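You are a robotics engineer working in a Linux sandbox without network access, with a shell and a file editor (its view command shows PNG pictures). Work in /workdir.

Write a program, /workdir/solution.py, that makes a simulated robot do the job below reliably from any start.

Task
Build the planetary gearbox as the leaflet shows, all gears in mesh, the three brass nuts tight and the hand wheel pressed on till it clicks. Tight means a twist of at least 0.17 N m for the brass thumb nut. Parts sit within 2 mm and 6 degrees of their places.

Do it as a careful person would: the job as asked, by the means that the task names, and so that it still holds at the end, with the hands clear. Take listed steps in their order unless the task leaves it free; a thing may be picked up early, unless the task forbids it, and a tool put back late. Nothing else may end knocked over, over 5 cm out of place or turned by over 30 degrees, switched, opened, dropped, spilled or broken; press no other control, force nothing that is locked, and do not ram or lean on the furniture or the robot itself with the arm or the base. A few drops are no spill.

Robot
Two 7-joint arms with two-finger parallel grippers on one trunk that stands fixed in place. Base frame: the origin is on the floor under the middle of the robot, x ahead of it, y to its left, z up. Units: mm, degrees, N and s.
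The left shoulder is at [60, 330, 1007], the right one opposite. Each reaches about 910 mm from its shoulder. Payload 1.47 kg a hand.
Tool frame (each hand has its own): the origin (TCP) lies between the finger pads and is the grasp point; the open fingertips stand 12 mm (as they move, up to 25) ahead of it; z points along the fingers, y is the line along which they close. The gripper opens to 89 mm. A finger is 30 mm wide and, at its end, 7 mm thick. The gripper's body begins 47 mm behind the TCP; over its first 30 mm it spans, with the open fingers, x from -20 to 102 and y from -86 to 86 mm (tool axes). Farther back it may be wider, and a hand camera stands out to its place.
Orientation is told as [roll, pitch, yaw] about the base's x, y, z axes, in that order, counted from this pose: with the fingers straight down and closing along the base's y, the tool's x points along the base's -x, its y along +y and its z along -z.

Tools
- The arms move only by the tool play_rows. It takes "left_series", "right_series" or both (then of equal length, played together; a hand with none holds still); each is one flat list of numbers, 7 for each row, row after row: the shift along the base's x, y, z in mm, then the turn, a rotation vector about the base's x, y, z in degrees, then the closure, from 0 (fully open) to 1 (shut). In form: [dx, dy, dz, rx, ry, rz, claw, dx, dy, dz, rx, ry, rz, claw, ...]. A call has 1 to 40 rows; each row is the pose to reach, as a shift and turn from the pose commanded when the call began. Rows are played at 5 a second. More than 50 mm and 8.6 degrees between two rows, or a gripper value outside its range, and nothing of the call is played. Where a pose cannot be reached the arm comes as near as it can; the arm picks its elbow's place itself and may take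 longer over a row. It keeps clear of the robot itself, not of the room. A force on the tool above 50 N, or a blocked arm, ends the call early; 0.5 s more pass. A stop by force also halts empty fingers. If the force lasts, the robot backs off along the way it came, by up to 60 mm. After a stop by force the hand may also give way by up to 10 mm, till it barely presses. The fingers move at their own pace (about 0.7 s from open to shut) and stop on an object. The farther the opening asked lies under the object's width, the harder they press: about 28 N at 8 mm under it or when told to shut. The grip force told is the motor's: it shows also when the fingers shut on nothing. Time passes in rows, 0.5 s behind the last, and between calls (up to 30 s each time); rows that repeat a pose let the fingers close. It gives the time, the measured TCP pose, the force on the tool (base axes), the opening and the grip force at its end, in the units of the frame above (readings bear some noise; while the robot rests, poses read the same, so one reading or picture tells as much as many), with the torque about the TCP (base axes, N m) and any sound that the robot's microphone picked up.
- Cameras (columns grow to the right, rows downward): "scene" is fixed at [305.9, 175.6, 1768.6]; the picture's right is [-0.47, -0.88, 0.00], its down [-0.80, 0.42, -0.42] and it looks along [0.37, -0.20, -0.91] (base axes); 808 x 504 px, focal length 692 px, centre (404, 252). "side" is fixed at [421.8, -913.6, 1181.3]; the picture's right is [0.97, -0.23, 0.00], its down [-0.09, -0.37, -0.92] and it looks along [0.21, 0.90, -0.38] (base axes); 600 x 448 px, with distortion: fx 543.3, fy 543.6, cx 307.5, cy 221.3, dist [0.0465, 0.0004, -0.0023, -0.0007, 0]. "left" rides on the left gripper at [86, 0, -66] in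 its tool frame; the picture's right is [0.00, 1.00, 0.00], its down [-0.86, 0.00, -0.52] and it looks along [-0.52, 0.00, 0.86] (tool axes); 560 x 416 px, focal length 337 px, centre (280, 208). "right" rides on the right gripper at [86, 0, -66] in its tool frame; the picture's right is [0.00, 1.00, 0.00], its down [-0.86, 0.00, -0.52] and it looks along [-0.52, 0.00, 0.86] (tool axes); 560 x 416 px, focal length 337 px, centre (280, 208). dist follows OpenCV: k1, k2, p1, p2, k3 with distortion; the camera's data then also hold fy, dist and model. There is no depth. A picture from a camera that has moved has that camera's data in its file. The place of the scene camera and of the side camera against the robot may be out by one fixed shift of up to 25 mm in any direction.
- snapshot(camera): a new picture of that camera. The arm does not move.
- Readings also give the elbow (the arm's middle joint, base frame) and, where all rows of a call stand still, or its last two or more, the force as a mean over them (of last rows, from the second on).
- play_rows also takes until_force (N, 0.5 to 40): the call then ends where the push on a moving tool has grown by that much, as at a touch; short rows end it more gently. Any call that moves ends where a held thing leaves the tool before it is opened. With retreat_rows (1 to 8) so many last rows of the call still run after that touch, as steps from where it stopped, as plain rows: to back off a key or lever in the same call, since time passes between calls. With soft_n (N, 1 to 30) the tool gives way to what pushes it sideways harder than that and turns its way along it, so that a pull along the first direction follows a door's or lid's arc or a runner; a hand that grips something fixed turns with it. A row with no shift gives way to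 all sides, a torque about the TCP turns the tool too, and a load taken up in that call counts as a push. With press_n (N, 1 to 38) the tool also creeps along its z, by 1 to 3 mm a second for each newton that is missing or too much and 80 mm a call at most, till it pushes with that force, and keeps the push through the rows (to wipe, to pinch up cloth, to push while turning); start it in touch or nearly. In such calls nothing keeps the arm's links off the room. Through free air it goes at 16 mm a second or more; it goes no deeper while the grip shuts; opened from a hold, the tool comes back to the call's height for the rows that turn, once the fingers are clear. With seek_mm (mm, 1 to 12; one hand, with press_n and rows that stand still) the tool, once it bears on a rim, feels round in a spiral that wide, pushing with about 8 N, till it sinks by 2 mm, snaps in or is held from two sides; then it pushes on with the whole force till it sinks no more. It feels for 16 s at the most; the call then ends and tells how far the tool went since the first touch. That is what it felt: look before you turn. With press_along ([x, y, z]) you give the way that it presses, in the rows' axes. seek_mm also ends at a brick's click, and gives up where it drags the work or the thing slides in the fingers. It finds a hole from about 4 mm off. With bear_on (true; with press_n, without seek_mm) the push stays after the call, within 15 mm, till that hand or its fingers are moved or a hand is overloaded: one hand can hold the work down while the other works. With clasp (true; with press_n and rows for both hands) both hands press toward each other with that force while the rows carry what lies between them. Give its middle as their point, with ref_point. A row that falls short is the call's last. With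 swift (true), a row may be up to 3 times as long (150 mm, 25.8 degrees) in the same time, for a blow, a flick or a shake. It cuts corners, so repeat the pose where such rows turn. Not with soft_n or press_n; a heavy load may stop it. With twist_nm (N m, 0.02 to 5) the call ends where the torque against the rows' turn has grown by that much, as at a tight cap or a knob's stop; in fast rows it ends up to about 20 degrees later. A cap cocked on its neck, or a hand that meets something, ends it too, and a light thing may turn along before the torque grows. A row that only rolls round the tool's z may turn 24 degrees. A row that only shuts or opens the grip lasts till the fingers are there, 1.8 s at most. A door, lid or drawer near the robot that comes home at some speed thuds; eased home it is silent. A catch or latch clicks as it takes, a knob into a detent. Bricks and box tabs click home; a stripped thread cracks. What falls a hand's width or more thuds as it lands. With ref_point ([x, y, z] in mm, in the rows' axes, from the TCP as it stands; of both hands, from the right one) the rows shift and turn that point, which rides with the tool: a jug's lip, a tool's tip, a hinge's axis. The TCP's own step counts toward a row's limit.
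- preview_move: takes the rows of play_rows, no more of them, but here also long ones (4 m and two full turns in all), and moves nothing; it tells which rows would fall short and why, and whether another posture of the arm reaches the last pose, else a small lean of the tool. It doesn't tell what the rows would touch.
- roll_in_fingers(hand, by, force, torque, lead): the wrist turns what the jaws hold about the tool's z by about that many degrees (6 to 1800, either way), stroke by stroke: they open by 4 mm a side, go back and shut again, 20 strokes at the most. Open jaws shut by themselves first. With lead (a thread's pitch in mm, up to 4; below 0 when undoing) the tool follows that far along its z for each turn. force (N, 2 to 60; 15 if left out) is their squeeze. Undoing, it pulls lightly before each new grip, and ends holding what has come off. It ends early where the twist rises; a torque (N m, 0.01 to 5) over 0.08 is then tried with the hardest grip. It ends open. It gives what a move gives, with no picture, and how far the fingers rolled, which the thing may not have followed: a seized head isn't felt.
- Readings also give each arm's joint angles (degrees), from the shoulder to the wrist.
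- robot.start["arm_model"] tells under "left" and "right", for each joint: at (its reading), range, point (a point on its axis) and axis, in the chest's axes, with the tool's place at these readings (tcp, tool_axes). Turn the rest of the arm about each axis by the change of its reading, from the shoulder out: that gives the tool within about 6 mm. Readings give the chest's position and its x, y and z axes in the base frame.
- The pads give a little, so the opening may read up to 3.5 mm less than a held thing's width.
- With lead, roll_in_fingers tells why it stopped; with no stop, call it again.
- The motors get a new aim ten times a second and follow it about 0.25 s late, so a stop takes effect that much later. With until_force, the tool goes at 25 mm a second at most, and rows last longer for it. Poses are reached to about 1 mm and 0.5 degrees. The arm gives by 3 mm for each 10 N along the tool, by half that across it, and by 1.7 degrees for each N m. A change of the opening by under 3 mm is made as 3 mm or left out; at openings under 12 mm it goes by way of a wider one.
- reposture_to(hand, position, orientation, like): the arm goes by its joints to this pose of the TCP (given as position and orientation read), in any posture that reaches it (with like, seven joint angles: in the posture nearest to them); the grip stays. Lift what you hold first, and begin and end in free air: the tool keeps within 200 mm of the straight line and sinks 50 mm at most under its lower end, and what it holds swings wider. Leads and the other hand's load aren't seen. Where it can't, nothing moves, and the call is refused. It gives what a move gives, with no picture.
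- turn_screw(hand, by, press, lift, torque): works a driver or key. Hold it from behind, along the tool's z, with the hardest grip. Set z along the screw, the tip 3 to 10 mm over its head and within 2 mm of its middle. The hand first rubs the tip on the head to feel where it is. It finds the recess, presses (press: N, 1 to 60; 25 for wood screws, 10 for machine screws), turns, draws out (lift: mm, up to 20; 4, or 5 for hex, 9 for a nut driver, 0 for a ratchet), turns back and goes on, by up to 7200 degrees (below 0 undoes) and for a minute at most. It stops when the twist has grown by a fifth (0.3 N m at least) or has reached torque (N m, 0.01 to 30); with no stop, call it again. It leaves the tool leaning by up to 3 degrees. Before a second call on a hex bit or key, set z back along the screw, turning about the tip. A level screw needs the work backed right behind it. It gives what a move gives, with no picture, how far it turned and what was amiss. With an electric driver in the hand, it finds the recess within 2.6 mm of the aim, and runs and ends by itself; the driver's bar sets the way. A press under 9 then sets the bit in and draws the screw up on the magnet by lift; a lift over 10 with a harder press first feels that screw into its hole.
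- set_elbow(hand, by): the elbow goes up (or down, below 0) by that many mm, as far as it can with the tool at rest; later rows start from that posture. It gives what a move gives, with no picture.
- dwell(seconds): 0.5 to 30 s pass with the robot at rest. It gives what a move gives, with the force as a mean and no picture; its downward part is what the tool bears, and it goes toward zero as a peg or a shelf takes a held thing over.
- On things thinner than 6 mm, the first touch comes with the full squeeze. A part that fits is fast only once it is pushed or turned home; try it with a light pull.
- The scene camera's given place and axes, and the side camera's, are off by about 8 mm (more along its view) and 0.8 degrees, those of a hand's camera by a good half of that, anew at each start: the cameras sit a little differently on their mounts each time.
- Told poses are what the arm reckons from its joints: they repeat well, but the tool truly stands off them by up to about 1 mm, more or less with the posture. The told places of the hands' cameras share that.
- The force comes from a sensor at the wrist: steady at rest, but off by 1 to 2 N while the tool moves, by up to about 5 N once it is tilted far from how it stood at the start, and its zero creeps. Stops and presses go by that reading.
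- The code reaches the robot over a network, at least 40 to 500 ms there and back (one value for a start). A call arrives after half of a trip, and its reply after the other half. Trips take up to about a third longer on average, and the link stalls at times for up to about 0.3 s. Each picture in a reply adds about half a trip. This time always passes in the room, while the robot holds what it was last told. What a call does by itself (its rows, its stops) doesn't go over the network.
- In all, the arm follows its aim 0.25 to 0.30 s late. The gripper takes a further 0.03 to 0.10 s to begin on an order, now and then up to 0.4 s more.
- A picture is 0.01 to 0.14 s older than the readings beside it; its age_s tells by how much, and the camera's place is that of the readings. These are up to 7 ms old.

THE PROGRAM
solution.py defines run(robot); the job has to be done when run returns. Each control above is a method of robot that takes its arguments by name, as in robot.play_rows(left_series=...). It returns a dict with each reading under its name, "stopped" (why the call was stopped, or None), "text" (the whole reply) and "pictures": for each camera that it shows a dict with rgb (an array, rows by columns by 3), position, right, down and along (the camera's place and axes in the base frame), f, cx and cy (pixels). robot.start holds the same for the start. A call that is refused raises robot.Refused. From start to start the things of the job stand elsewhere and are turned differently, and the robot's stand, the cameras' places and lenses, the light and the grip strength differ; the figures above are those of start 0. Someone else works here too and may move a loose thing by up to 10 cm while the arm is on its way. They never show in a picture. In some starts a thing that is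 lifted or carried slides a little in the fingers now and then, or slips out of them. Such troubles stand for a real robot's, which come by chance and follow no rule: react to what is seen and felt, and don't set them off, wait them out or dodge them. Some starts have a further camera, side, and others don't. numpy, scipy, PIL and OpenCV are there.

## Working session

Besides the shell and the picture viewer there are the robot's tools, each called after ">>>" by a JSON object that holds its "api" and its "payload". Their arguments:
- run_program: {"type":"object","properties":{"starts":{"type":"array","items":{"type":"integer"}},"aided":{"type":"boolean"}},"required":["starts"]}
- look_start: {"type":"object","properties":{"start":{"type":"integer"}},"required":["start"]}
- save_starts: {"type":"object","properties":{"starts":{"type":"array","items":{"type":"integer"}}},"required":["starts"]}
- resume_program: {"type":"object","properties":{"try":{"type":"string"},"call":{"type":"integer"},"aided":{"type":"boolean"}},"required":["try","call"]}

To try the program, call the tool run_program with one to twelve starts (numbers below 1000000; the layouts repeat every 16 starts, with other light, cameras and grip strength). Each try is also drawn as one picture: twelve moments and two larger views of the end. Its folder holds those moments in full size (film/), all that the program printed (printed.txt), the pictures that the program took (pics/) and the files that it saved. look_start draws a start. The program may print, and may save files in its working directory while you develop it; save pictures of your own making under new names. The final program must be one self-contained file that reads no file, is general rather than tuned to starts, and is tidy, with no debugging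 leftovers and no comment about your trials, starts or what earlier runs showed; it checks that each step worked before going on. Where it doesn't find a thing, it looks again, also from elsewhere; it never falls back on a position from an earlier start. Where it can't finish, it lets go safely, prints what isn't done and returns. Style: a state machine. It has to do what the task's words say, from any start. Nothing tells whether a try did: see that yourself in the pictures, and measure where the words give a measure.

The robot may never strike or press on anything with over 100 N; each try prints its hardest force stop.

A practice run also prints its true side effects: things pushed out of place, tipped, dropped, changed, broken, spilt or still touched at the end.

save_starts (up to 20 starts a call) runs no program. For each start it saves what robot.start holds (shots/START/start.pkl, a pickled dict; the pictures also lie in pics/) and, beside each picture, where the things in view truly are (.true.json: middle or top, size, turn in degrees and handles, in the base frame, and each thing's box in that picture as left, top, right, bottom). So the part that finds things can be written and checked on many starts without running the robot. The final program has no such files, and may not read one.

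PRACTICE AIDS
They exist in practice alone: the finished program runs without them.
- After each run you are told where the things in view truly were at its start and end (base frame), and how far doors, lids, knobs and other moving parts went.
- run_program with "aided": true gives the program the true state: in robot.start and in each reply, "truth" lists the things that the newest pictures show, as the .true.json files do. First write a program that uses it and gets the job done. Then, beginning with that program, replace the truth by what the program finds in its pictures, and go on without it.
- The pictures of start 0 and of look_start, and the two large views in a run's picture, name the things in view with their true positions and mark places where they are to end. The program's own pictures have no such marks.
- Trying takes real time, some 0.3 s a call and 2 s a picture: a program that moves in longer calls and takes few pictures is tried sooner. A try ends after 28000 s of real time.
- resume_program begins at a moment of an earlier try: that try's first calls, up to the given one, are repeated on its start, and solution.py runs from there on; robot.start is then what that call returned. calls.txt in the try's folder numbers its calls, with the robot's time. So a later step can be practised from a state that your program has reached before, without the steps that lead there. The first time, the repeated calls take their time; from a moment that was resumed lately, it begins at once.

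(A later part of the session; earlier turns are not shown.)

```bash
cd /workdir; cat dev/src/55_grasp.py dev/src/70_setup.py
```

```text
# ---------------------------------------------------------------- how the parts are held


class Grip:
    """The round band by which a part is taken, and how it is best held for fitting.

    tips is the fingertips' height on the part, topples the tilt from which it still falls upright,
    and rests are further tilts in which it stays when it is let go.
    """

    def __init__(self, width, band, tips, every=15, first=0, topples=0, rests=()):
        self.width = width
        self.band = band
        self.middle = sum(band) / 2
        self.depth = self.middle - tips
        self.angles = np.arange(first, 360, every)
        self.topples = topples
        self.rests = rests

    @property
    def opening(self):
        return min(WIDEST, self.width + 9)

    def tool(self, angle, pitch, across, depth):
        """The tool's pose in the part's frame, the band's middle lying across and deep in the pads."""
        axes = turn(UP * angle) @ turn((0, -pitch, 0)) @ HANGING
        return frame(UP * self.middle - axes @ vec(across, 0, fingertip(self.width) - depth), axes)

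    def is_firm(self, pitch, across, depth):
        """Whether enough of the band lies on the pads."""
        along = np.linspace(*self.band, 25) - self.middle
        x, z = across + along * np.sin(np.radians(pitch)), depth + along * np.cos(np.radians(pitch))
        length = self.band[1] - self.band[0]
        return np.mean((abs(x) < 13.5) & (z > 0) & (z < 30)) * length >= min(0.8 * length, 4.2)


GRIPS = {
    BASE: Grip(80.8, (27, 36), tips=29.5, every=60),
    LARGE_BEARING: Grip(31.7, (0, 8), tips=3.0, topples=45),
    SMALL_BEARING: Grip(21.6, (0, 7), tips=2.3, topples=45),
    OUTPUT_CARRIER: Grip(58.1, (19.4, 24.2), tips=18.0, every=10),
    MIDDLE_CARRIER: Grip(58.1, (12.3, 17.1), tips=11.0, every=10),
    PLANET: Grip(24.2, (0, 11), tips=2.3, every=30, first=15, topples=40),
    SUN: Grip(7.8, (14, 48), tips=24.0, topples=20),
    RING: Grip(80.8, (0, 18), tips=5.0, every=60, topples=20),
    COVER: Grip(31.6, (6, 15), tips=7.3, topples=20),
    NUT: Grip(23.6, (4.9, 14.2), tips=5.5, topples=10, rests=(40, 50, 90, 100)),
    SPACER: Grip(14.8, (0, 10), tips=2.3, topples=30),
    WHEEL: Grip(46.0, (10.2, 19.5), tips=9.0, every=30, first=15, topples=10),
}
ACROSS = (0, 3, -3, 5, -5, 8, -8, 10.5, -10.5)
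APPROACH = 35.0


class Plan:
    """How an arm is to take a thing, and where to: onto a seat on the base, or to a rest on the bench."""

    def __init__(self, cost, arm, thing, tool, seat=None, rest=None):
        self.cost = cost
        self.arm = arm
        self.thing = thing
        self.tool = tool
        self.seat = seat
        self.rest = rest


def cheapest(plans):
    return min((plan for plan in plans if plan), key=lambda plan: plan.cost, default=None)


def backed_off(tool, distance):
    return shifted(tool, -distance * tool[:3, 2])


def swivel_of(arm, tool, wanted=0.0):
    """How far the hand's camera is turned from a wanted way, counted from straight ahead of the shoulder."""
    return abs(wrap(bearing_of(tool[:3, 0]) - arm.azimuth(tool[:3, 3])) - wanted)


def grasp_options(arm, thing, pitches, depths):
    """The grasps within the arm's reach, as (cost, angle, pitch, across, depth), the cheapest first."""
    grip, options = GRIPS[thing.shape], []
    for angle, pitch in itertools.product(grip.angles, pitches):
        tool = thing.pose @ grip.tool(angle, pitch, 0, grip.depth)
        slant, roll = 180 - tilt_of(tool), abs(90 - angle_between(tool[:3, 1], UP))
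        if slant < 62 and arm.reaches(tool) and arm.reaches(shifted(backed_off(tool, APPROACH), UP * 15), 6):
            cost = (0.03 * abs(pitch) + 0.02 * slant + 0.04 * roll + 0.003 * swivel_of(arm, tool)
                    + 8 / arm.spare_reach(tool))
            options += [(cost + 0.06 * abs(across) + 0.25 * abs(deeper), angle, pitch, across, grip.depth + deeper)
                        for across in ACROSS for deeper in depths if grip.is_firm(pitch, across, grip.depth + deeper)]
    return sorted(options)


def best_grasp(bench, arm, thing, pitches, depths, goal_for):
    """The best plan to take a thing; goal_for(held) gives the cost and the goal of a hold, if it has one."""
    grip, shape = GRIPS[thing.shape], thing.shape
    own = carry(thing.pose, shape.skin[norm(shape.skin[:, :2], axis=1) > grip.width / 2 + 1])
    cloud = np.vstack([bench.cloud(thing.middle, 170, thing), np.c_[own, np.zeros(len(own))]])
    best, goals = None, {}
    for cost, angle, *hold in grasp_options(arm, thing, pitches, depths):
        kind = (angle % (shape.period or 1), *hold)
        if best and cost > best.cost:
            break
        if kind in goals and goals[kind] is None:
            continue
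        tool, room = thing.pose @ grip.tool(angle, *hold), 4.0
        for back, gap in ((0, grip.width), (0, grip.opening), (15, grip.opening), (APPROACH, grip.opening)):
            room = min(room, bench.clearance(backed_off(tool, back), gap, cloud)) if room > 0 else room
        if room > 0 and kind not in goals:
            goals[kind] = goal_for(inverse(grip.tool(angle, *hold)))
        if room > 0 and goals[kind]:
            best = cheapest([best, Plan(cost + 0.3 * (4 - room) + goals[kind][0], arm, thing, tool, **goals[kind][1])])
    return best


def best_seat(bench, arm, step, seats, cloud, held):
    """Of the seats that are all the same to the gearbox, the easiest for the hand."""
    grip, best = GRIPS[step.shape], None
    tools = [(bench.base.pose @ seat @ inverse(held), seat) for seat in seats]
    for tool, seat in sorted(tools, key=lambda item: swivel_of(arm, item[0], step.swivel)):
        cost = 0.004 * swivel_of(arm, tool, step.swivel) + 15 / max(arm.spare_reach(tool), 1)
        above = shifted(tool, UP * (step.entry - step.height + 25))
        if (best and cost > best[0]) or not (arm.reaches(tool, 15) and arm.reaches(above)):
            continue
        room = min(bench.clearance(shifted(tool, UP * (step.short + up)), gap, cloud)
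                   for up, gap in ((0.5, grip.width), (0.5, grip.opening), (12, grip.opening)))
        if room > 0 and (best is None or cost + 0.3 * max(0, 3 - room) < best[0]):
            best = (cost + 0.3 * max(0, 3 - room), {"seat": seat})
    return best


def best_rest(bench, arm, shape, tilts, spots, held):
    """How to set a held part down on one of the spots, given with their clouds, at the least of the tilts."""
    grip = GRIPS[shape]
    upright = turn(-swing_to(tool_axes(0) @ held[:3, 2])) @ tool_axes(0)
    way = -np.sign(held[0, 2])
    for tilt, drop in itertools.product(tilts, (0, 1.5, 3) if grip.topples else (0,)):
        low = frame(axes=upright @ turn((0, way * tilt, 0)))
        low = shifted(low, UP * (drop - shape.lowest(low @ held)) - shape.middle(low @ held) * FLAT)
        if min(lowest_of_hand(low, gap) for gap in (grip.width, grip.opening)) < 0:
            continue
        for (rank, (spot, cloud)), side in itertools.product(enumerate(spots), (0, 45, -45, 90, -90, 130, -130)):
            tool = shifted(spin(arm.azimuth(spot) + side) @ low, spot)
            if (arm.reaches(tool, 20) and arm.reaches(shifted(backed_off(tool, APPROACH), UP * 20))
                    and all(bench.clearance(tool, gap, cloud) > 0 for gap in (grip.width, grip.opening))):
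                return 0.3 * rank + 0.06 * tilt + 0.4 * drop, {"rest": tool}
    return None


def plan_fitting(bench, arms, thing, step):
    """A plan that takes a part straight to its seat, held nearly square to the hand."""
    seats, cloud = seats_for(bench, step), bench.cloud(bench.base.middle, 220, thing)
    return cheapest(best_grasp(bench, arm, thing, (0,) if step.shape is NUT else range(-15, 16, 5), (0, -1.5),
                               functools.partial(best_seat, bench, arm, step, seats, cloud)) for arm in arms)


def spots_for(bench, arm, thing, keep_off=()):
    return [(spot, bench.cloud(spot, 170, thing)) for spot in bench.free_spots(arm, thing, keep_off)]


def plan_moving(bench, arms, thing, keep_off=()):
    """A plan that sets a part down in a free place within easy reach, upright or at least nearer to it."""
    grip, plans = GRIPS[thing.shape], []
    tilts = [*range(0, grip.topples + 1, 5), *(tilt for tilt in grip.rests if tilt < tilt_of(thing.pose) - 30)]
    for arm in arms:
        spots = spots_for(bench, arm, thing, keep_off)
        plans.append(best_grasp(bench, arm, thing, range(-175, 180, 5), (0, -1.5, -3, 2),
                                functools.partial(best_rest, bench, arm, thing.shape, tilts, spots)))
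    return cheapest(plans)


def plan_shifting_base(bench, arms, place):
    """A plan that takes the base, upright, to a new place."""
    def goal_for(arm, held):
        tool = place @ inverse(held)
        return (0, {"rest": tool}) if arm.reaches(shifted(tool, UP * 40)) else None

    return cheapest(best_grasp(bench, arm, bench.base, range(-20, 21, 5), (0,), functools.partial(goal_for, arm))
                    for arm in arms)
# ---------------------------------------------------------------- getting about and looking

FINGERS_SHUT = 24.8


class Worker:
    """Both arms at the bench: moving about safely and looking at things."""

    def __init__(self, robot):
        self.robot = robot
        self.arms = [Arm(robot, "left"), Arm(robot, "right")]
        self.bench = None

    def travel(self, arm, goal, opening=None, load=None, without=None):
        """Take the hand to a pose over everything in the way, with the other arm parked."""
        for other in self.arms:
            if other is not arm and norm(other.aim[:3, 3] - other.rest_pose()[:3, 3]) > 30:
                self.park(other)
        gap = arm.gap if opening is None else max(opening, arm.gap)
        if not arm.follow(self.bench.route(arm, goal, gap, load, without), opening):
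            raise Trouble(f"the {arm.side} arm did not get through")

    def park(self, arm):
        if not arm.follow(self.bench.route(arm, arm.rest_pose(), arm.gap)):
            raise Trouble(f"the {arm.side} arm did not get back")
        if abs(arm.reading("joint angles")[2]) > 15:
            arm.reposture()

    def look(self, arm):
        view = arm.look()
        read(self.bench, view)
        return view

    def look_from(self, arm, pose, opening=WIDEST):
        self.travel(arm, pose, opening)
        return self.look(arm)

    def overhead(self, arm, target, distance, lean=31):
        """A pose with the camera more or less straight above a target."""
        return arm.within_reach(arm.viewpoint(target, distance, arm.azimuth(target), arm.lean(target, lean)))

    def wide_views(self):
        """Views of the whole bench: from the scene camera first, then from the raised hands."""
        for _ in range(2):
            yield View(self.robot.snapshot(camera="scene")["pictures"]["scene"])
        for arm in self.arms:
            ahead = arm.shoulder * (1, 0, 1) + (540, 0, 200)
            if arm.move(arm.within_reach(frame(ahead, tool_axes(0, (0, -38, 0)))), 0):
                yield arm.look()
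            arm.reposture()

    def find_bench(self):
        for view in self.wide_views():
            board = find_board(view)
            if board is not None:
                bench = Bench(board)
                bench.leaflet = find_leaflet(view, board)
                read(bench, view)
                match = find_base(bench, view, board[:3, 3], 200)
                if match.likely:
                    bench.base = Thing(BASE, match.pose)
                    self.bench = bench
                    return
        raise Trouble("the board and the base are not to be seen")

    def calibrate_hand(self, arm):
        """Find the hand camera's true mount from views all round the base, and the board's height by touch."""
        bench = self.bench
        for distance in (330, 290, 370):
            arm.mount = np.eye(4)
            views = [self.look_from(arm, self.overhead(arm, bench.base.pose[:3, 3], distance))]
            matches = [find_base(bench, views[0], bench.base.pose[:3, 3], 120, range(-40, 41, 20))]
            if not matches[0].likely:
                continue
            bench.follow_base(matches[0].pose)
            heading = heading_of(bench.base.pose)
            for pose in bench.viewpoints(arm, carry(bench.base.pose, UP * HOUSING_TOP), 215)[::2]:
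                views.append(self.look_from(arm, pose))
                matches.append(find_base(bench, views[-1], bench.base.pose[:3, 3], 45, (-6, 6), [heading]))
            views, sightings = zip(*[(view, match.pose) for view, match in zip(views, matches) if match.likely])
            pose, arm.mount = calibrate(views, sightings, bench.base.pose, level_known=False)
            if len(views) < 4 or min(support(BASE, pose, [view]) for view in views) < 0.45:
                continue
            bench.follow_base(pose)
            read(bench, views[0])
            level = self.touch_board(arm, views[0])
            pose, arm.mount = calibrate(views, [pose] * len(views), shifted(pose, UP * (level - bench.level)), True)
            bench.follow_base(pose)
            return list(views)
        raise Trouble(f"the {arm.side} camera could not be set on the base")

    def touch_board(self, arm, view):
        """The height of the board, felt with shut fingers on a spot that the view shows to be bare."""
        bench = self.bench
        around = np.array([polar(r, angle) for r in (0, 10, 20, 30) for angle in range(0, 360, 20)])
        spots = carry(bench.board, np.array([(x, y, 0) for x in range(-115, 0, 10) for y in range(-250, 251, 10)]))
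        bare = (view.lookup(view.foreground, spots[:, None] + around) < -0.5).mean(1)
        tools = [frame(spot + UP * fingertip(0), tool_axes(arm.azimuth(spot)))
                 for spot in spots[np.lexsort((norm(spots - bench.base.middle, axis=1), -np.round(bare, 1)))]]
        tried = []
        for tool in tools:
            above = shifted(tool, UP * 16)
            if len(tried) > 2 or any(norm(tool[:3, 3] - place) < 30 for place in tried) or not arm.reaches(above, 20):
                continue
            if bench.clearance(above, 0, bench.cloud(tool[:3, 3], 200)) < 14:
                continue
            tried.append(tool[:3, 3])
            self.travel(arm, above, 0)
            arm.shift(-UP * 30, stride=1.2, until_force=4)
            arm.shift(-UP * 1.5)
            level, felt = arm.pose[2, 3] - FINGERS_SHUT, arm.force[2] > 1.5
            arm.shift(UP * 30)
            if felt and abs(level - bench.level) < 9:
                return level
        raise Trouble("the board could not be felt")

    def survey_views(self, arm, shift=0):
        """Views from above of the arm's half of the bench."""
        places = [(-192, 110, 310, 22), (-192, 330, 310, 22), (60, 330, 330, 31), (60, 110, 330, 31)]
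        targets = [(carry(self.bench.board, vec(x, arm.sign * (y + shift), 0)), *rest) for x, y, *rest in places]
        return [self.look_from(arm, self.overhead(arm, *target), 0) for target in targets]

    def set_up(self):
        """Set both hand cameras on the base, and take stock of the bench."""
        for arm in self.arms:
            arm.reposture()
        self.find_bench()
        bench, views, wide = self.bench, [], []
        for arm in self.arms:
            views += self.calibrate_hand(arm)
            wide += self.survey_views(arm)
        views += wide
        bench.board = fit(BOARD, bench.board, views, vec(10, 10, 0.01, 0.01, 0.01, 2), (10, 7, 5, 3, 2))
        for view in wide:
            read(bench, view)
        bench.table = table_around(bench, wide)
        for view in views:
            read(bench, view)
        update(bench, views)

    def nearest_arm(self, place):
        return min(self.arms, key=lambda arm: norm(place - arm.shoulder))

    def close_views(self, arm, place, distance=165, without=None):
        """Two views of a place, from sides that differ and with little in the way."""
        points = place + np.array([polar(12, angle) for angle in range(0, 360, 45)])
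        rated = []
        for pose in self.bench.viewpoints(arm, place, distance):
            eye = (pose @ arm.camera)[:3, 3]
            hidden = sum(shape.hides(carry(inverse(other), points), carry(inverse(other), eye)).mean()
                         for shape, other in self.bench.blockers(place, without))
            swivel = abs(wrap(bearing_of(pose[:3, 0]) - arm.azimuth(place)))
            rated.append((3 * hidden + norm(eye - place) / 100 + swivel / 400, eye - place, pose))
        pairs = [(a[0] + b[0] + max(0, 36 - angle_between(a[1], b[1])) / 12, a[2], b[2])
                 for a, b in itertools.combinations(rated, 2)]
        if not pairs:
            raise Trouble("there is no room for a close look")
        poses = sorted(min(pairs, key=lambda pair: pair[0])[1:],
                       key=lambda pose: angle_between(pose[:3, 0], arm.aim[:3, 0]))
        return [self.look_from(arm, pose) for pose in poses]

    def inspect(self, thing):
        """Look closely where a part was last seen. Gives the part as it lies there now, if it does."""
        bench, place = self.bench, thing.middle
        views = self.close_views(self.nearest_arm(place), place, 155 + thing.shape.radius, thing)
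        update(bench, views, place, 55 + thing.shape.radius)
        found = min(bench.loose(thing.shape), key=lambda other: norm(other.middle - place), default=None)
        if found is None or norm(found.middle - place) > 25:
            return None
        if not examine(bench, found, views):
            bench.things.remove(found)
            return None
        return found

    def look_around(self, place):
        """Look over the surroundings of a place from higher up."""
        update(self.bench, self.close_views(self.nearest_arm(place), place, 310), place, 150)


def find_base(bench, view, near, reach, heights=(0,), headings=range(0, 90, 10)):
    """The best match of the base in one view, standing at one of the heights above the board as known."""
    matches = []
    for level in bench.level + np.array(heights):
        middle = view.on_level(view.project(near * FLAT + UP * (bench.level + 20)), level + 20) + UP * 22
        pose = likely_poses(BASE, middle, reach, [view], [join(heading) for heading in headings],
                            lambda middles, _: [(level, slice(None))])[0]
        slack = vec(30, 30, 15 if len(heights) > 1 else 0.1, 0.1, 0.1, 30)
        matches += [Match(BASE, pose @ spin(quarter), [view], (), slack, (9, 7, 5, 4, 3, 2))
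                    for quarter in range(0, 360, 90)]
    return max(matches, key=lambda match: match.support)
```

```bash
cd /workdir; cat dev/src/30_vision.py dev/xrun.py dev/xdev.py dev/lib.py dev/mk.sh dev/lg
```

```text
# ---------------------------------------------------------------- pictures and edge fitting


class View:
    """A picture with its camera's place, and the hand that took it."""

    def __init__(self, picture, mount=None, tool=None, gap=0.0):
        self.rgb = picture["rgb"]
        self.focal = picture["f"]
        self.centre = vec(picture["cx"] - 0.5, picture["cy"] - 0.5)
        self.size = vec(self.rgb.shape[1], self.rgb.shape[0])
        u, _, vt = np.linalg.svd(np.array([picture["right"], picture["down"], picture["along"]]).T)
        self.told = frame(picture["position"], u @ vt)
        self.tool = tool
        self.gap = gap
        self.tone = cv2.GaussianBlur(np.sqrt(self.rgb.astype(np.float32) + 4) * 16, (0, 0), 0.6)
        logs = cv2.GaussianBlur(np.log(self.rgb.astype(np.float32) + 6), (0, 0), 0.8)
        self.light, self.chroma = logs[..., 1], logs[..., ::2] - logs[..., 1:2]
        self.known = self.wooden = self.on_side = self.foreground = self.tints = self.likeness = None
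        self.remount(np.eye(4) if mount is None else mount)

    def remount(self, mount):
        pose = self.told @ mount
        self.axes, self.eye = pose[:3, :3], pose[:3, 3]

    def project(self, points):
        local = (points - self.eye) @ self.axes
        return self.focal * local[..., :2] / np.maximum(local[..., 2:], 1.0) + self.centre

    def rays(self, pixels):
        flat = (np.asarray(pixels, float) - self.centre) / self.focal
        return np.concatenate([flat, np.ones_like(flat[..., :1])], -1) @ self.axes.T

    def on_level(self, pixels, z):
        rays = self.rays(pixels)
        return self.eye + rays * (z - self.eye[2]) / rays[..., 2:]

    def pixels(self, step=1):
        return np.stack(np.meshgrid(*(np.arange((step - 1) / 2, n, step) for n in self.size)), -1)

    def lookup(self, image, points):
        """An image's values where the points show; nought outside it."""
        grid = np.clip(self.project(points), -9, 9999).astype(np.float32)
        return cv2.remap(image, grid[..., 0], grid[..., 1], cv2.INTER_LINEAR)

    def scale(self, place):
        """Pixels to a mm at a place."""
        return self.focal / max((place - self.eye) @ self.axes[:, 2], 20)

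    def behind_fingers(self, points, margin=1.0):
        if self.tool is None:
            return np.zeros(len(points), bool)
        to_tool = inverse(self.tool)
        local, eye = carry(to_tool, points), carry(to_tool, self.eye)
        boxes = gripper_boxes(self.gap)[:-1, :, None] + vec(-margin, margin)[:, None, None]
        sight = eye - local
        ends = (boxes - local) / np.where(abs(sight) < 1e-6, 1e-6, sight)
        enter, leave = ends.min(1).max(-1), ends.max(1).min(-1)
        return ((leave > np.maximum(enter, 0)) & (enter < 1)).any(0)

    def shows(self, points, others=()):
        """Which points lie in the picture, hidden neither by the hand nor by other things."""
        pixels = self.project(points)
        seen = (pixels > 3).all(1) & (pixels < self.size - 4).all(1) & ~self.behind_fingers(points)
        for shape, pose in others:
            to_part = inverse(pose)
            seen &= ~shape.hides(carry(to_part, points), carry(to_part, self.eye), margin=0.3)
        return seen

    def outline(self, shape, pose, others=()):
        """The part's visible edge points, with their pixels and the edges' normals in the picture."""
        eye = carry(inverse(pose), self.eye)
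        local, tangents = shape.edges_from(eye)
        points = carry(pose, local)
        seen = ~shape.hides(local, eye) & self.shows(points, others)
        points, tangents = points[seen], tangents[seen] @ pose[:3, :3].T
        pixels = self.project(points)
        along = self.project(points + 0.1 * tangents) - pixels
        normals = along[:, ::-1] * (1, -1) / np.maximum(norm(along, axis=1), 1e-9)[:, None]
        return points, pixels, normals

    def sample(self, pixels):
        grid = pixels.astype(np.float32)
        return cv2.remap(self.tone, grid[..., 0], grid[..., 1], cv2.INTER_CUBIC, borderMode=cv2.BORDER_REPLICATE)

    def nearest_edges(self, pixels, normals, span):
        """For each pixel the offset of the likeliest edge along its normal, and that edge's weight."""
        steps = np.arange(-span - 1, span + 1.01, 0.5)
        profile = self.sample(pixels[:, None] + normals[:, None] * steps[:, None])
        slope = norm(profile[:, 2:] - profile[:, :-2], axis=2) / 1.73
        before, here, after = slope[:, :-2], slope[:, 1:-1], slope[:, 2:]
        peak = (here > before) & (here >= after) & (here > 3)
        offset = steps[2:-2] + 0.25 * (before - after) / np.minimum(before - 2 * here + after, -1e-6)
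        merit = np.where(peak, np.minimum(here, 25) * np.exp(-0.5 * (offset / (0.6 * span)) ** 2), 0)
        rows, best = np.arange(len(pixels)), merit.argmax(1)
        found = merit[rows, best] > 0
        return np.where(found, offset[rows, best], 0), np.where(found, np.minimum(here[rows, best], 20) / 20, 0)

    def pixel_gradient(self, points, normals):
        """How each point's pixel moves along its normal as the point moves in space."""
        local = (points - self.eye) @ self.axes
        depth = local[:, 2:]
        return (self.focal / depth * np.c_[normals, -(normals * local[:, :2]).sum(1)[:, None] / depth]) @ self.axes.T


FREE = vec(30, 30, 30, 60, 60, 60)
LEVEL = vec(30, 30, 0.3, 0.1, 0.1, 60)


def nudged(pose, pivot, basis, step):
    """The pose shifted and turned about a pivot by a step given in the basis' axes."""
    rotation = turn(basis @ step[3:])
    return frame(pivot + basis @ step[:3] + rotation @ (pose[:3, 3] - pivot), rotation @ pose[:3, :3])


def edge_equations(view, shape, pose, others, span):
    """Visible edge points with the rate, offset and weight of each one's pull."""
    points, pixels, normals = view.outline(shape, pose, others)
    if not len(points):
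        return points, points, np.zeros(0), np.zeros(0)
    return (points, view.pixel_gradient(points, normals)) + view.nearest_edges(pixels, normals, span)


def robust_step(rates, offsets, weights, span, slack, drift):
    """Least squares step with far edges played down, held back by a prior."""
    step = np.zeros(len(slack))
    prior = 1 / slack ** 2
    for scale in (0.5 * span, 0.3 * span, 0.2 * span):
        weighted = rates * (weights / (1 + ((offsets - rates @ step) / scale) ** 2))[:, None]
        step = np.linalg.solve(weighted.T @ rates + np.diag(prior), weighted.T @ offsets - prior * drift)
    return step


def fit_with_play(shape, pose, views, slack=FREE, spans=(6, 4, 3, 2, 2), others=(), basis=np.eye(3), play=0.6):
    """Pull a part's pose onto the edges in the views. The slack is its freedom in the basis' axes.

    Each view may be out by some play; the part as each one sees it is returned too.
    """
    count = len(views)
    slack = np.r_[slack, np.full(2 * count, play if count > 1 else 1e-3)]
    drift = np.zeros(len(slack))
    for span in spans:
        pivot, found = shape.middle(pose), []
        for k, view in enumerate(views):
            shift = view.axes[:, :2] @ drift[6 + 2 * k:8 + 2 * k]
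            points, rates, offsets, weights = edge_equations(view, shape, shifted(pose, shift), others, span)
            own = np.kron(np.eye(count)[k], rates @ view.axes[:, :2])
            rates = np.c_[rates @ basis, np.radians(np.cross(points - pivot - shift, rates) @ basis), own]
            found.append((rates, offsets, weights))
        step = robust_step(*(np.concatenate(column) for column in zip(*found)), span, slack, drift)
        pose, drift = nudged(pose, pivot, basis, step[:6]), drift + step
    return pose, [shifted(pose, view.axes[:, :2] @ shift) for view, shift in zip(views, drift[6:].reshape(-1, 2))]


def fit(*args, **options):
    return fit_with_play(*args, **options)[0]


def confirmed(view, shape, pose, others=(), span=2):
    """For each visible edge point of the part, how well the view confirms it, from 0 to 1."""
    _, pixels, normals = view.outline(shape, pose, others)
    if not len(pixels):
        return np.zeros(0)
    offset, weight = view.nearest_edges(pixels, normals, span)
    return np.minimum(1, 3 * weight) * np.exp(-(offset / (0.45 * span)) ** 2)


def support(shape, pose, views, others=(), span=2):
    """The share of the part's visible edges that the views confirm."""
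    shares = np.concatenate([confirmed(view, shape, pose, others, span) for view in views])
    return shares.sum() / max(len(shares), 25)


def sighting_equations(view, pose, pixels):
    """Like edge_equations, but toward the pixels at which the base's points are known to show."""
    points = np.repeat(carry(pose, BASE.points), 2, 0)
    normals = np.tile(np.eye(2), (len(pixels), 1))
    offsets = (pixels - view.project(points[::2])).ravel()
    return points, view.pixel_gradient(points, normals), offsets, np.full(len(points), 0.2)


def calibrate(views, sightings, pose, level_known):
    """Fit the base's pose and the hand camera's true mount together, from the base as seen in each view."""
    slack = vec(30, 30, 0.001 if level_known else 30, 0.001, 0.001, 30, 6, 6, 6, 1, 1, 1)
    shown = [view.project(carry(sighting, BASE.points)) for view, sighting in zip(views, sightings)]
    mount, drift = np.eye(4), np.zeros(12)
    for span in (60, 30, 15, 6, 4, 3, 2, 2, 2):
        found = []
        for view, pixels in zip(views, shown):
            view.remount(mount)
            points, rates, offsets, weights = (sighting_equations(view, pose, pixels) if span > 10
                                               else edge_equations(view, BASE, pose, (), span))
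            rates = np.c_[rates, np.radians(np.cross(points - pose[:3, 3], rates)),
                          -rates @ view.axes, -np.radians(np.cross(points - view.eye, rates) @ view.axes)]
            found.append((rates, offsets, weights))
        step = robust_step(*(np.concatenate(column) for column in zip(*found)), span, slack, drift)
        pose, drift = nudged(pose, pose[:3, 3], np.eye(3), step[:6]), drift + step
        mount = mount @ frame(step[6:9], turn(step[9:]))
    for view in views:
        view.remount(mount)
    return pose, mount
# ---- dev: counting, checkpoints, tracing
import base64, zlib
SHAPES={s.name:s for s in list(GRIPS)+[STAND]}
class Counted:
    def __init__(s,r): s.r=r; s.n=0; s.clock=0; s.start=r.start; s.Refused=r.Refused
    def __getattr__(s,k):
        f=getattr(s.r,k)
        def g(**kw):
            x=f(**kw); s.n+=1; s.clock=x.get("clock",s.clock); return x
        return g
def pk_thing(t): return (t.shape.name if t.shape.name in SHAPES else (t.shape.height,t.shape.skin),t.pose,t.doubt)
def un_thing(x):
    if isinstance(x[0],str): return Thing(SHAPES[x[0]],x[1],x[2])
    s=Shape('clutter',x[0][0]); s.skin=x[0][1]; return Thing(s,x[1],x[2])
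def checkpoint(w,tag,**more):
    b=w.bench; L=w.load
    S=dict(n=w.robot.n,tag=tag,board=b.board,leaflet=b.leaflet,table=b.table,base=b.base.pose,built=[pk_thing(t) for t in b.built],things=[pk_thing(t) for t in b.things],
      arms=[(a.mount,a.camera,a.aim,a.opening,a.shoulder,a.trim) for a in w.arms],load=L and (w.arms.index(L.arm),L.shape.name,L.held),npic=NPIC[0],**more)
    pickle.dump(S,open(f'c{w.robot.n:04d}.pkl','wb')); log(f'CHECK {w.robot.n} t{w.robot.clock:.0f} {tag}')
def restore(w,S):
    b=w.bench=Bench(S['board']); b.leaflet=S['leaflet']; b.table=S['table']; b.base=Thing(BASE,S['base']); b.built=[un_thing(x) for x in S['built']]; b.things=[un_thing(x) for x in S['things']]
    for a,x in zip(w.arms,S['arms']): a.mount,a.camera,a.aim,a.opening,a.shoulder,a.trim=(*x,0*UP)[:6]
    if S['load']: w.load=Load(w.arms[S['load'][0]],SHAPES[S['load'][1]],S['load'][2])
    w.robot.n=S['n']; NPIC[0]=S['npic']
def prepare(robot):
    if 'RESUME' in globals():
        robot.start['pictures']=RESUME['pictures']; robot.start.setdefault('arm_model',RESUME['arm_model']); robot.start.setdefault('chest position',RESUME['chest'])
    else: pickle.dump({k:v for k,v in robot.start.items() if k!='pictures'},open('start.pkl','wb'))
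    return Counted(robot)
def after(cls,name,f):
    old=getattr(cls,name)
    def new(s,*a,**k):
        r=old(s,*a,**k); f(s,r,*a,**k); return r
    setattr(cls,name,new)
def hs(h): return f"{h[:3,3].round(2)} p{np.degrees(np.arctan2(h[0,2],-h[2,2])):.1f} r{np.degrees(np.arcsin(h[1,2])):.1f} h{np.degrees(np.arctan2(-h[1,0],h[0,0])):.1f}"
def _played(a,r,poses,*_,**k):
    if a.reply['stopped'] or not r: st(a,'!stop' if a.reply['stopped'] else '!short'); log('     ',(a.reply['stopped'] or '')[:150] if 'changed' not in (a.reply['stopped'] or '') else '',(a.pose-poses[-1])[:3,3].round(1))
after(Arm,'play',_played)
after(Fitter,'grip',lambda w,r,a,sh,h: log(f'  grip {sh.name} {a.side} g{a.gap} F{a.force}',hs(w.load.held)))
after(Load,'sight',lambda L,r,v: log(f'  held v{v.n}',hs(L.held),f'{support(L.shape,v.tool@L.held,[v]):.2f}'))
after(Fitter,'sight_gearbox',lambda w,r,V,o=(): log('  box',[v.n for v in V],ps(w.bench.base.pose),f'{support(gearbox_shape(w.bench),w.bench.base.pose,V,o):.2f}'))
after(Arm,'settle',lambda a,r,g,*_: log('  settled',(a.pose-g)[:3,3].round(2)))
after(Fitter,'lower',lambda w,r,s,m,seat: log(f'  lowered {r:.1f} lat',(inverse(w.bench.base.pose)@w.load.pose-seat)[:2,3].round(1),'mouth',(m-seat)[:2,3].round(1),f'{wrap(heading_of(m)-heading_of(seat)):.1f} F',w.load.arm.force))
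after(Worker,'inspect',lambda w,r,t: log(f'  inspect {t.shape.name} v{NPIC[0]}',r and ps(r.pose)))
after(Fitter,'sight_seated',lambda w,r,a,s,seat: log(f'  SEATED {s.shape.name} v{NPIC[0]}',(inverse(w.bench.base.pose)@r[0].pose-seat)[:3,3].round(1),f'h{wrap(heading_of(inverse(w.bench.base.pose)@r[0].pose)-heading_of(seat)):.1f} t{tilt_of(r[0].pose):.1f} s{r[0].support:.2f}'))
after(Fitter,'sight_floating',lambda w,r,v: log(f'  float v{v.n}',' '.join(f"{x.pose[:2,3].round(1)}"+(f"c{clash_with_ring(x):.1f}/{off_station(x):.1f}" if x.shape is PLANET else f'h{wrap(heading_of(x.pose),120):.1f}') for x in floating(w.bench))))
after(Fitter,'push',lambda w,r,*a: log(f'  pushed {r:.1f}'))
after(Fitter,'trim_arm',lambda w,r,a: log('  trim',a.side,a.trim))
after(Worker,'set_up',lambda w,r: log('  things',' '.join(f'{t.shape.name[:2]}{t.shape.name.split()[-1][:2]}{t.middle[0]:.0f},{t.middle[1]:.0f}'+(f't{tilt_of(t.pose):.0f}' if tilt_of(t.pose)>3 else '') for t in w.bench.things)))
def _took(a,r,reply):
    if 'rolled' in reply['text'] or 'click' in reply['text'] or 'thud' in reply['text'] or 'crack' in reply['text']: st(a,'*',True)
after(Arm,'took',_took)
STATES='start make_room shift_base choose search plan_move move_part fetch fit_part check mesh_planets tighten_nut press recover finish'.split()
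def traced(name):
    old=getattr(Job,name)
    def new(w):
        if w.bench and name!='start':
            p=w.plan; checkpoint(w,name+(' '+w.step.shape.name if len(w.bench.built)<len(STEPS) else ''),state=name,placed=w.base_placed,keep=[pk_thing(t) for t in w.keep_off],
              plan=p and (w.arms.index(p.arm),w.bench.things.index(p.thing) if p.thing in w.bench.things else None,p.tool,p.seat,p.rest),part=w.bench.things.index(w.part) if w.part in w.bench.things else None)
        try: return old(w)
        except Trouble as e: log('TROUBLE',name,e); raise
    new.__name__=name; setattr(Job,name,new)
def run(robot):
    for n in STATES: traced(n)
    try:
        w=Job(prepare(robot))
        if 'RESUME' in globals():
            S=RESUME; restore(w,S); T=w.bench.things; p=S['plan']; w.base_placed=S['placed']; w.keep_off=[un_thing(x) for x in S['keep']]
            w.plan=p and Plan(0,w.arms[p[0]],None if p[1] is None else T[p[1]],*p[2:]); w.part=None if S['part'] is None else T[S['part']]
            w.start=getattr(w,S['state'])
        if 'experiment' in globals(): experiment(w)
        else: w.run()
    except Exception: log(traceback.format_exc()); print('EXC')
# ---- dev helpers
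import pickle, traceback, time
np.set_printoptions(suppress=True, precision=2, linewidth=200)
LOG=open('log.txt','w')
def log(*a): print(*a,file=LOG,flush=True)
def ps(T): return f"{T[:3,3].round(2)} h{heading_of(T):.1f} t{tilt_of(T):.1f}"
def st(a,tag,text=False):
    r=a.reply; log(f"  {tag} t{r['clock']} p{a.pose[:3,3]} F{a.force} M{a.reading('moment')} g{a.gap}/{a.reading('gripper_force')}",(r['stopped'] or '')[:60],{k:v for k,v in r.items() if not k.startswith(('left','right','chest','stopped','text','clock','pict','truth','arm_model'))} or '')
    if text: log('    TEXT',r['text'].split('left_position')[0][:420].replace('\n',' | '))
NPIC=[0]
def _look(a):
    p=a.robot.snapshot(camera=a.side)['pictures'][a.side]; T=a.pose; NPIC[0]+=1; p=dict(p,position=p['position']+a.trim)
    q={k:v for k,v in p.items() if k!='rgb'}; q['png']=cv2.imencode('.png',p['rgb'])[1]
    pickle.dump(dict(q,tcp=T[:3,3],R=T[:3,:3],gap=a.gap,mount=a.mount,side=a.side),open(f'v{NPIC[0]:03d}.pkl','wb')); v=View(p,a.mount,T,a.gap); v.n=NPIC[0]; return v
Arm.look=_look
"""dev: load the sources as one module"""
import glob,pickle,sys,os,time,json
for _f in sorted(glob.glob('/workdir/dev/src/*.py')): exec(compile(open(_f).read(),_f,'exec'))
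from PIL import Image
np.set_printoptions(suppress=True,precision=2,linewidth=200)
def lv(f,mount=None):
    p=pickle.load(open(f,'rb'))
    if 'png' in p: p['rgb']=cv2.imdecode(p['png'],1)
    return View(p,p.get('mount') if mount is None else mount,frame(p['tcp'],p['R']) if 'tcp' in p else None,p.get('gap',0))
def ps(T): return f"{T[:3,3].round(2)} h{heading_of(T):.1f} t{tilt_of(T):.1f}"
def crop(v,c,half,size,items=(),others=(),text='',gam=0.75):
    sc=size/(2*half); c=v.project(np.array(c,float)); M=np.array([[sc,0,sc*(half-c[0])],[0,sc,sc*(half-c[1])]])
    im=cv2.warpAffine(v.rgb,M,(size,size),flags=cv2.INTER_CUBIC); im=(255*(im/255.)**gam).astype(np.uint8)
    for k,(sh,T) in enumerate(items):
        for q in v.outline(sh,T,[o for o in list(items)+list(others) if o[1] is not T])[1]@M[:,:2].T+M[:,2]: cv2.circle(im,(int(q[0]*4),int(q[1]*4)),3,[(255,0,255),(0,255,0),(0,255,255)][k%3],-1,cv2.LINE_AA,2)
    cv2.putText(im,text,(3,12),0,0.42,(255,255,0),1); return im
def sheet(T,cols,out='/tmp/a.png'):
    T=list(T)
    while len(T)%cols: T.append(T[0]*0)
    Image.fromarray(np.vstack([np.hstack(T[i:i+cols]) for i in range(0,len(T),cols)])).save(out)
def truth(i):
    T={}
    for f in glob.glob(f'/workdir/shots/{i%16}/pics/*.true.json'):
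        d=json.load(open(f)); d=d if isinstance(d,list) else [x for x in d.values() if isinstance(x,list)][0]
        for t in d: T[(t['name'],tuple(t['centre']))]=t
    return sorted(T.values(),key=lambda t:t['name']!='gearbox base')
NAMES={'gearbox base':BASE,'large bearing':LARGE_BEARING,'output carrier':OUTPUT_CARRIER,'middle carrier':MIDDLE_CARRIER,'planet gear':PLANET,'ring gear':RING,'input sun gear':SUN,'gearbox cover':COVER,'small bearing':SMALL_BEARING,'shaft spacer':SPACER}
def survey(s):
    """bench and views of a saved survey"""
    d=f'/workdir/runs/014_start{s}'
    if not os.path.exists(d): d=f'/workdir/runs/013_start{s}'
    S=pickle.load(open(d+'/S.pkl','rb')); b=Bench(S['board']); b.leaflet=S['leaflet']; b.base=Thing(BASE,S['right']['base']); V=[]
    b.board[2,3]=b.base.pose[2,3]; b.leaflet[2,3]=b.board[2,3]-14
    if not os.path.exists(d+'/S2.pkl'):
        for side in ('left','right'):
            C=[lv(f'{d}/v{n:03d}.pkl',np.eye(4)) for n in S[side]['cal']]
            for v in C: read(b,v)
            M=[find_base(b,v,b.base.pose[:3,3],45,(-12,0,12),[0]).pose for v in C]; P=b.base.pose
            P,S[side]['mount']=calibrate(C,M,shifted(P,UP*((754 if '013' in d else S[side]['base'][2,3]+2)-P[2,3])),True); b.follow_base(P)
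        V=[lv(f'{d}/v{n:03d}.pkl',S[side]['mount']) for side in ('left','right') for n in S[side]['cal']+S[side]['sur']]
        B=fit(BOARD,b.board,V,vec(10,10,.01,.01,.01,2),(10,7,5,3,2))
        pickle.dump((S,B,B@inverse(b.board)@b.leaflet,b.base.pose),open(d+'/S2.pkl','wb'))
    S,b.board,b.leaflet,b.base.pose=pickle.load(open(d+'/S2.pkl','rb'))
    V=[lv(f'{d}/v{n:03d}.pkl',S[side]['mount']) for side in ('left','right') for n in S[side]['cal']+S[side]['sur']]
    U=[v for k,v in enumerate(V) if k%9>4]
    for v in U: read(b,v)
    b.table=table_around(b,U)
    for v in V: read(b,v)
    return b,V
#!/bin/sh
# mk.sh [-r runs/NNN_startS/cXXXX.pkl] expfiles : build a dev solution.py
cd /workdir/dev; R=""
if [ "$1" = "-r" ]; then python3 - "$2" > /tmp/resume.py <<'P'
import sys,pickle,base64,zlib,numpy as np
S=pickle.load(open('/workdir/runs/'+sys.argv[1],'rb')); s=pickle.load(open('/workdir/shots/0/start.pkl','rb'))
S['pictures']={c:dict(s['pictures'][c],rgb=np.zeros((8,8,3),np.uint8)) for c in ('left','right')}; S['arm_model']=s['arm_model']; S['chest']=s['chest position']
print("import pickle,zlib,base64\nRESUME=pickle.loads(zlib.decompress(base64.b64decode(%r)))"%base64.b64encode(zlib.compress(pickle.dumps(S))))
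print('resume at',S['n'],S['tag'],file=sys.stderr)
P
R=/tmp/resume.py; shift; shift; fi
cat src/*.py xdev.py xrun.py $R "$@" > ../solution.py; python3 -c "compile(open('/workdir/solution.py').read(),'s','exec')"
#!/bin/sh
# lg run from to : compact log between CHECK numbers
awk -v a="${2:-0}" -v b="${3:-99999}" '/^CHECK/{n=$2} n>=a&&n<=b' /workdir/runs/$1/log.txt | grep -v -E "${X:-^  box|settled|^       |^  held|^  grip}" | sed -e 's/stopped in row [0-9]* ([a-z]* hand): the force on the tool change.*/touch/' -e 's/  */ /g' -e 's/\[ /[/g' -e 's/ \]/]/g' | cut -c1-${W:-170}
```

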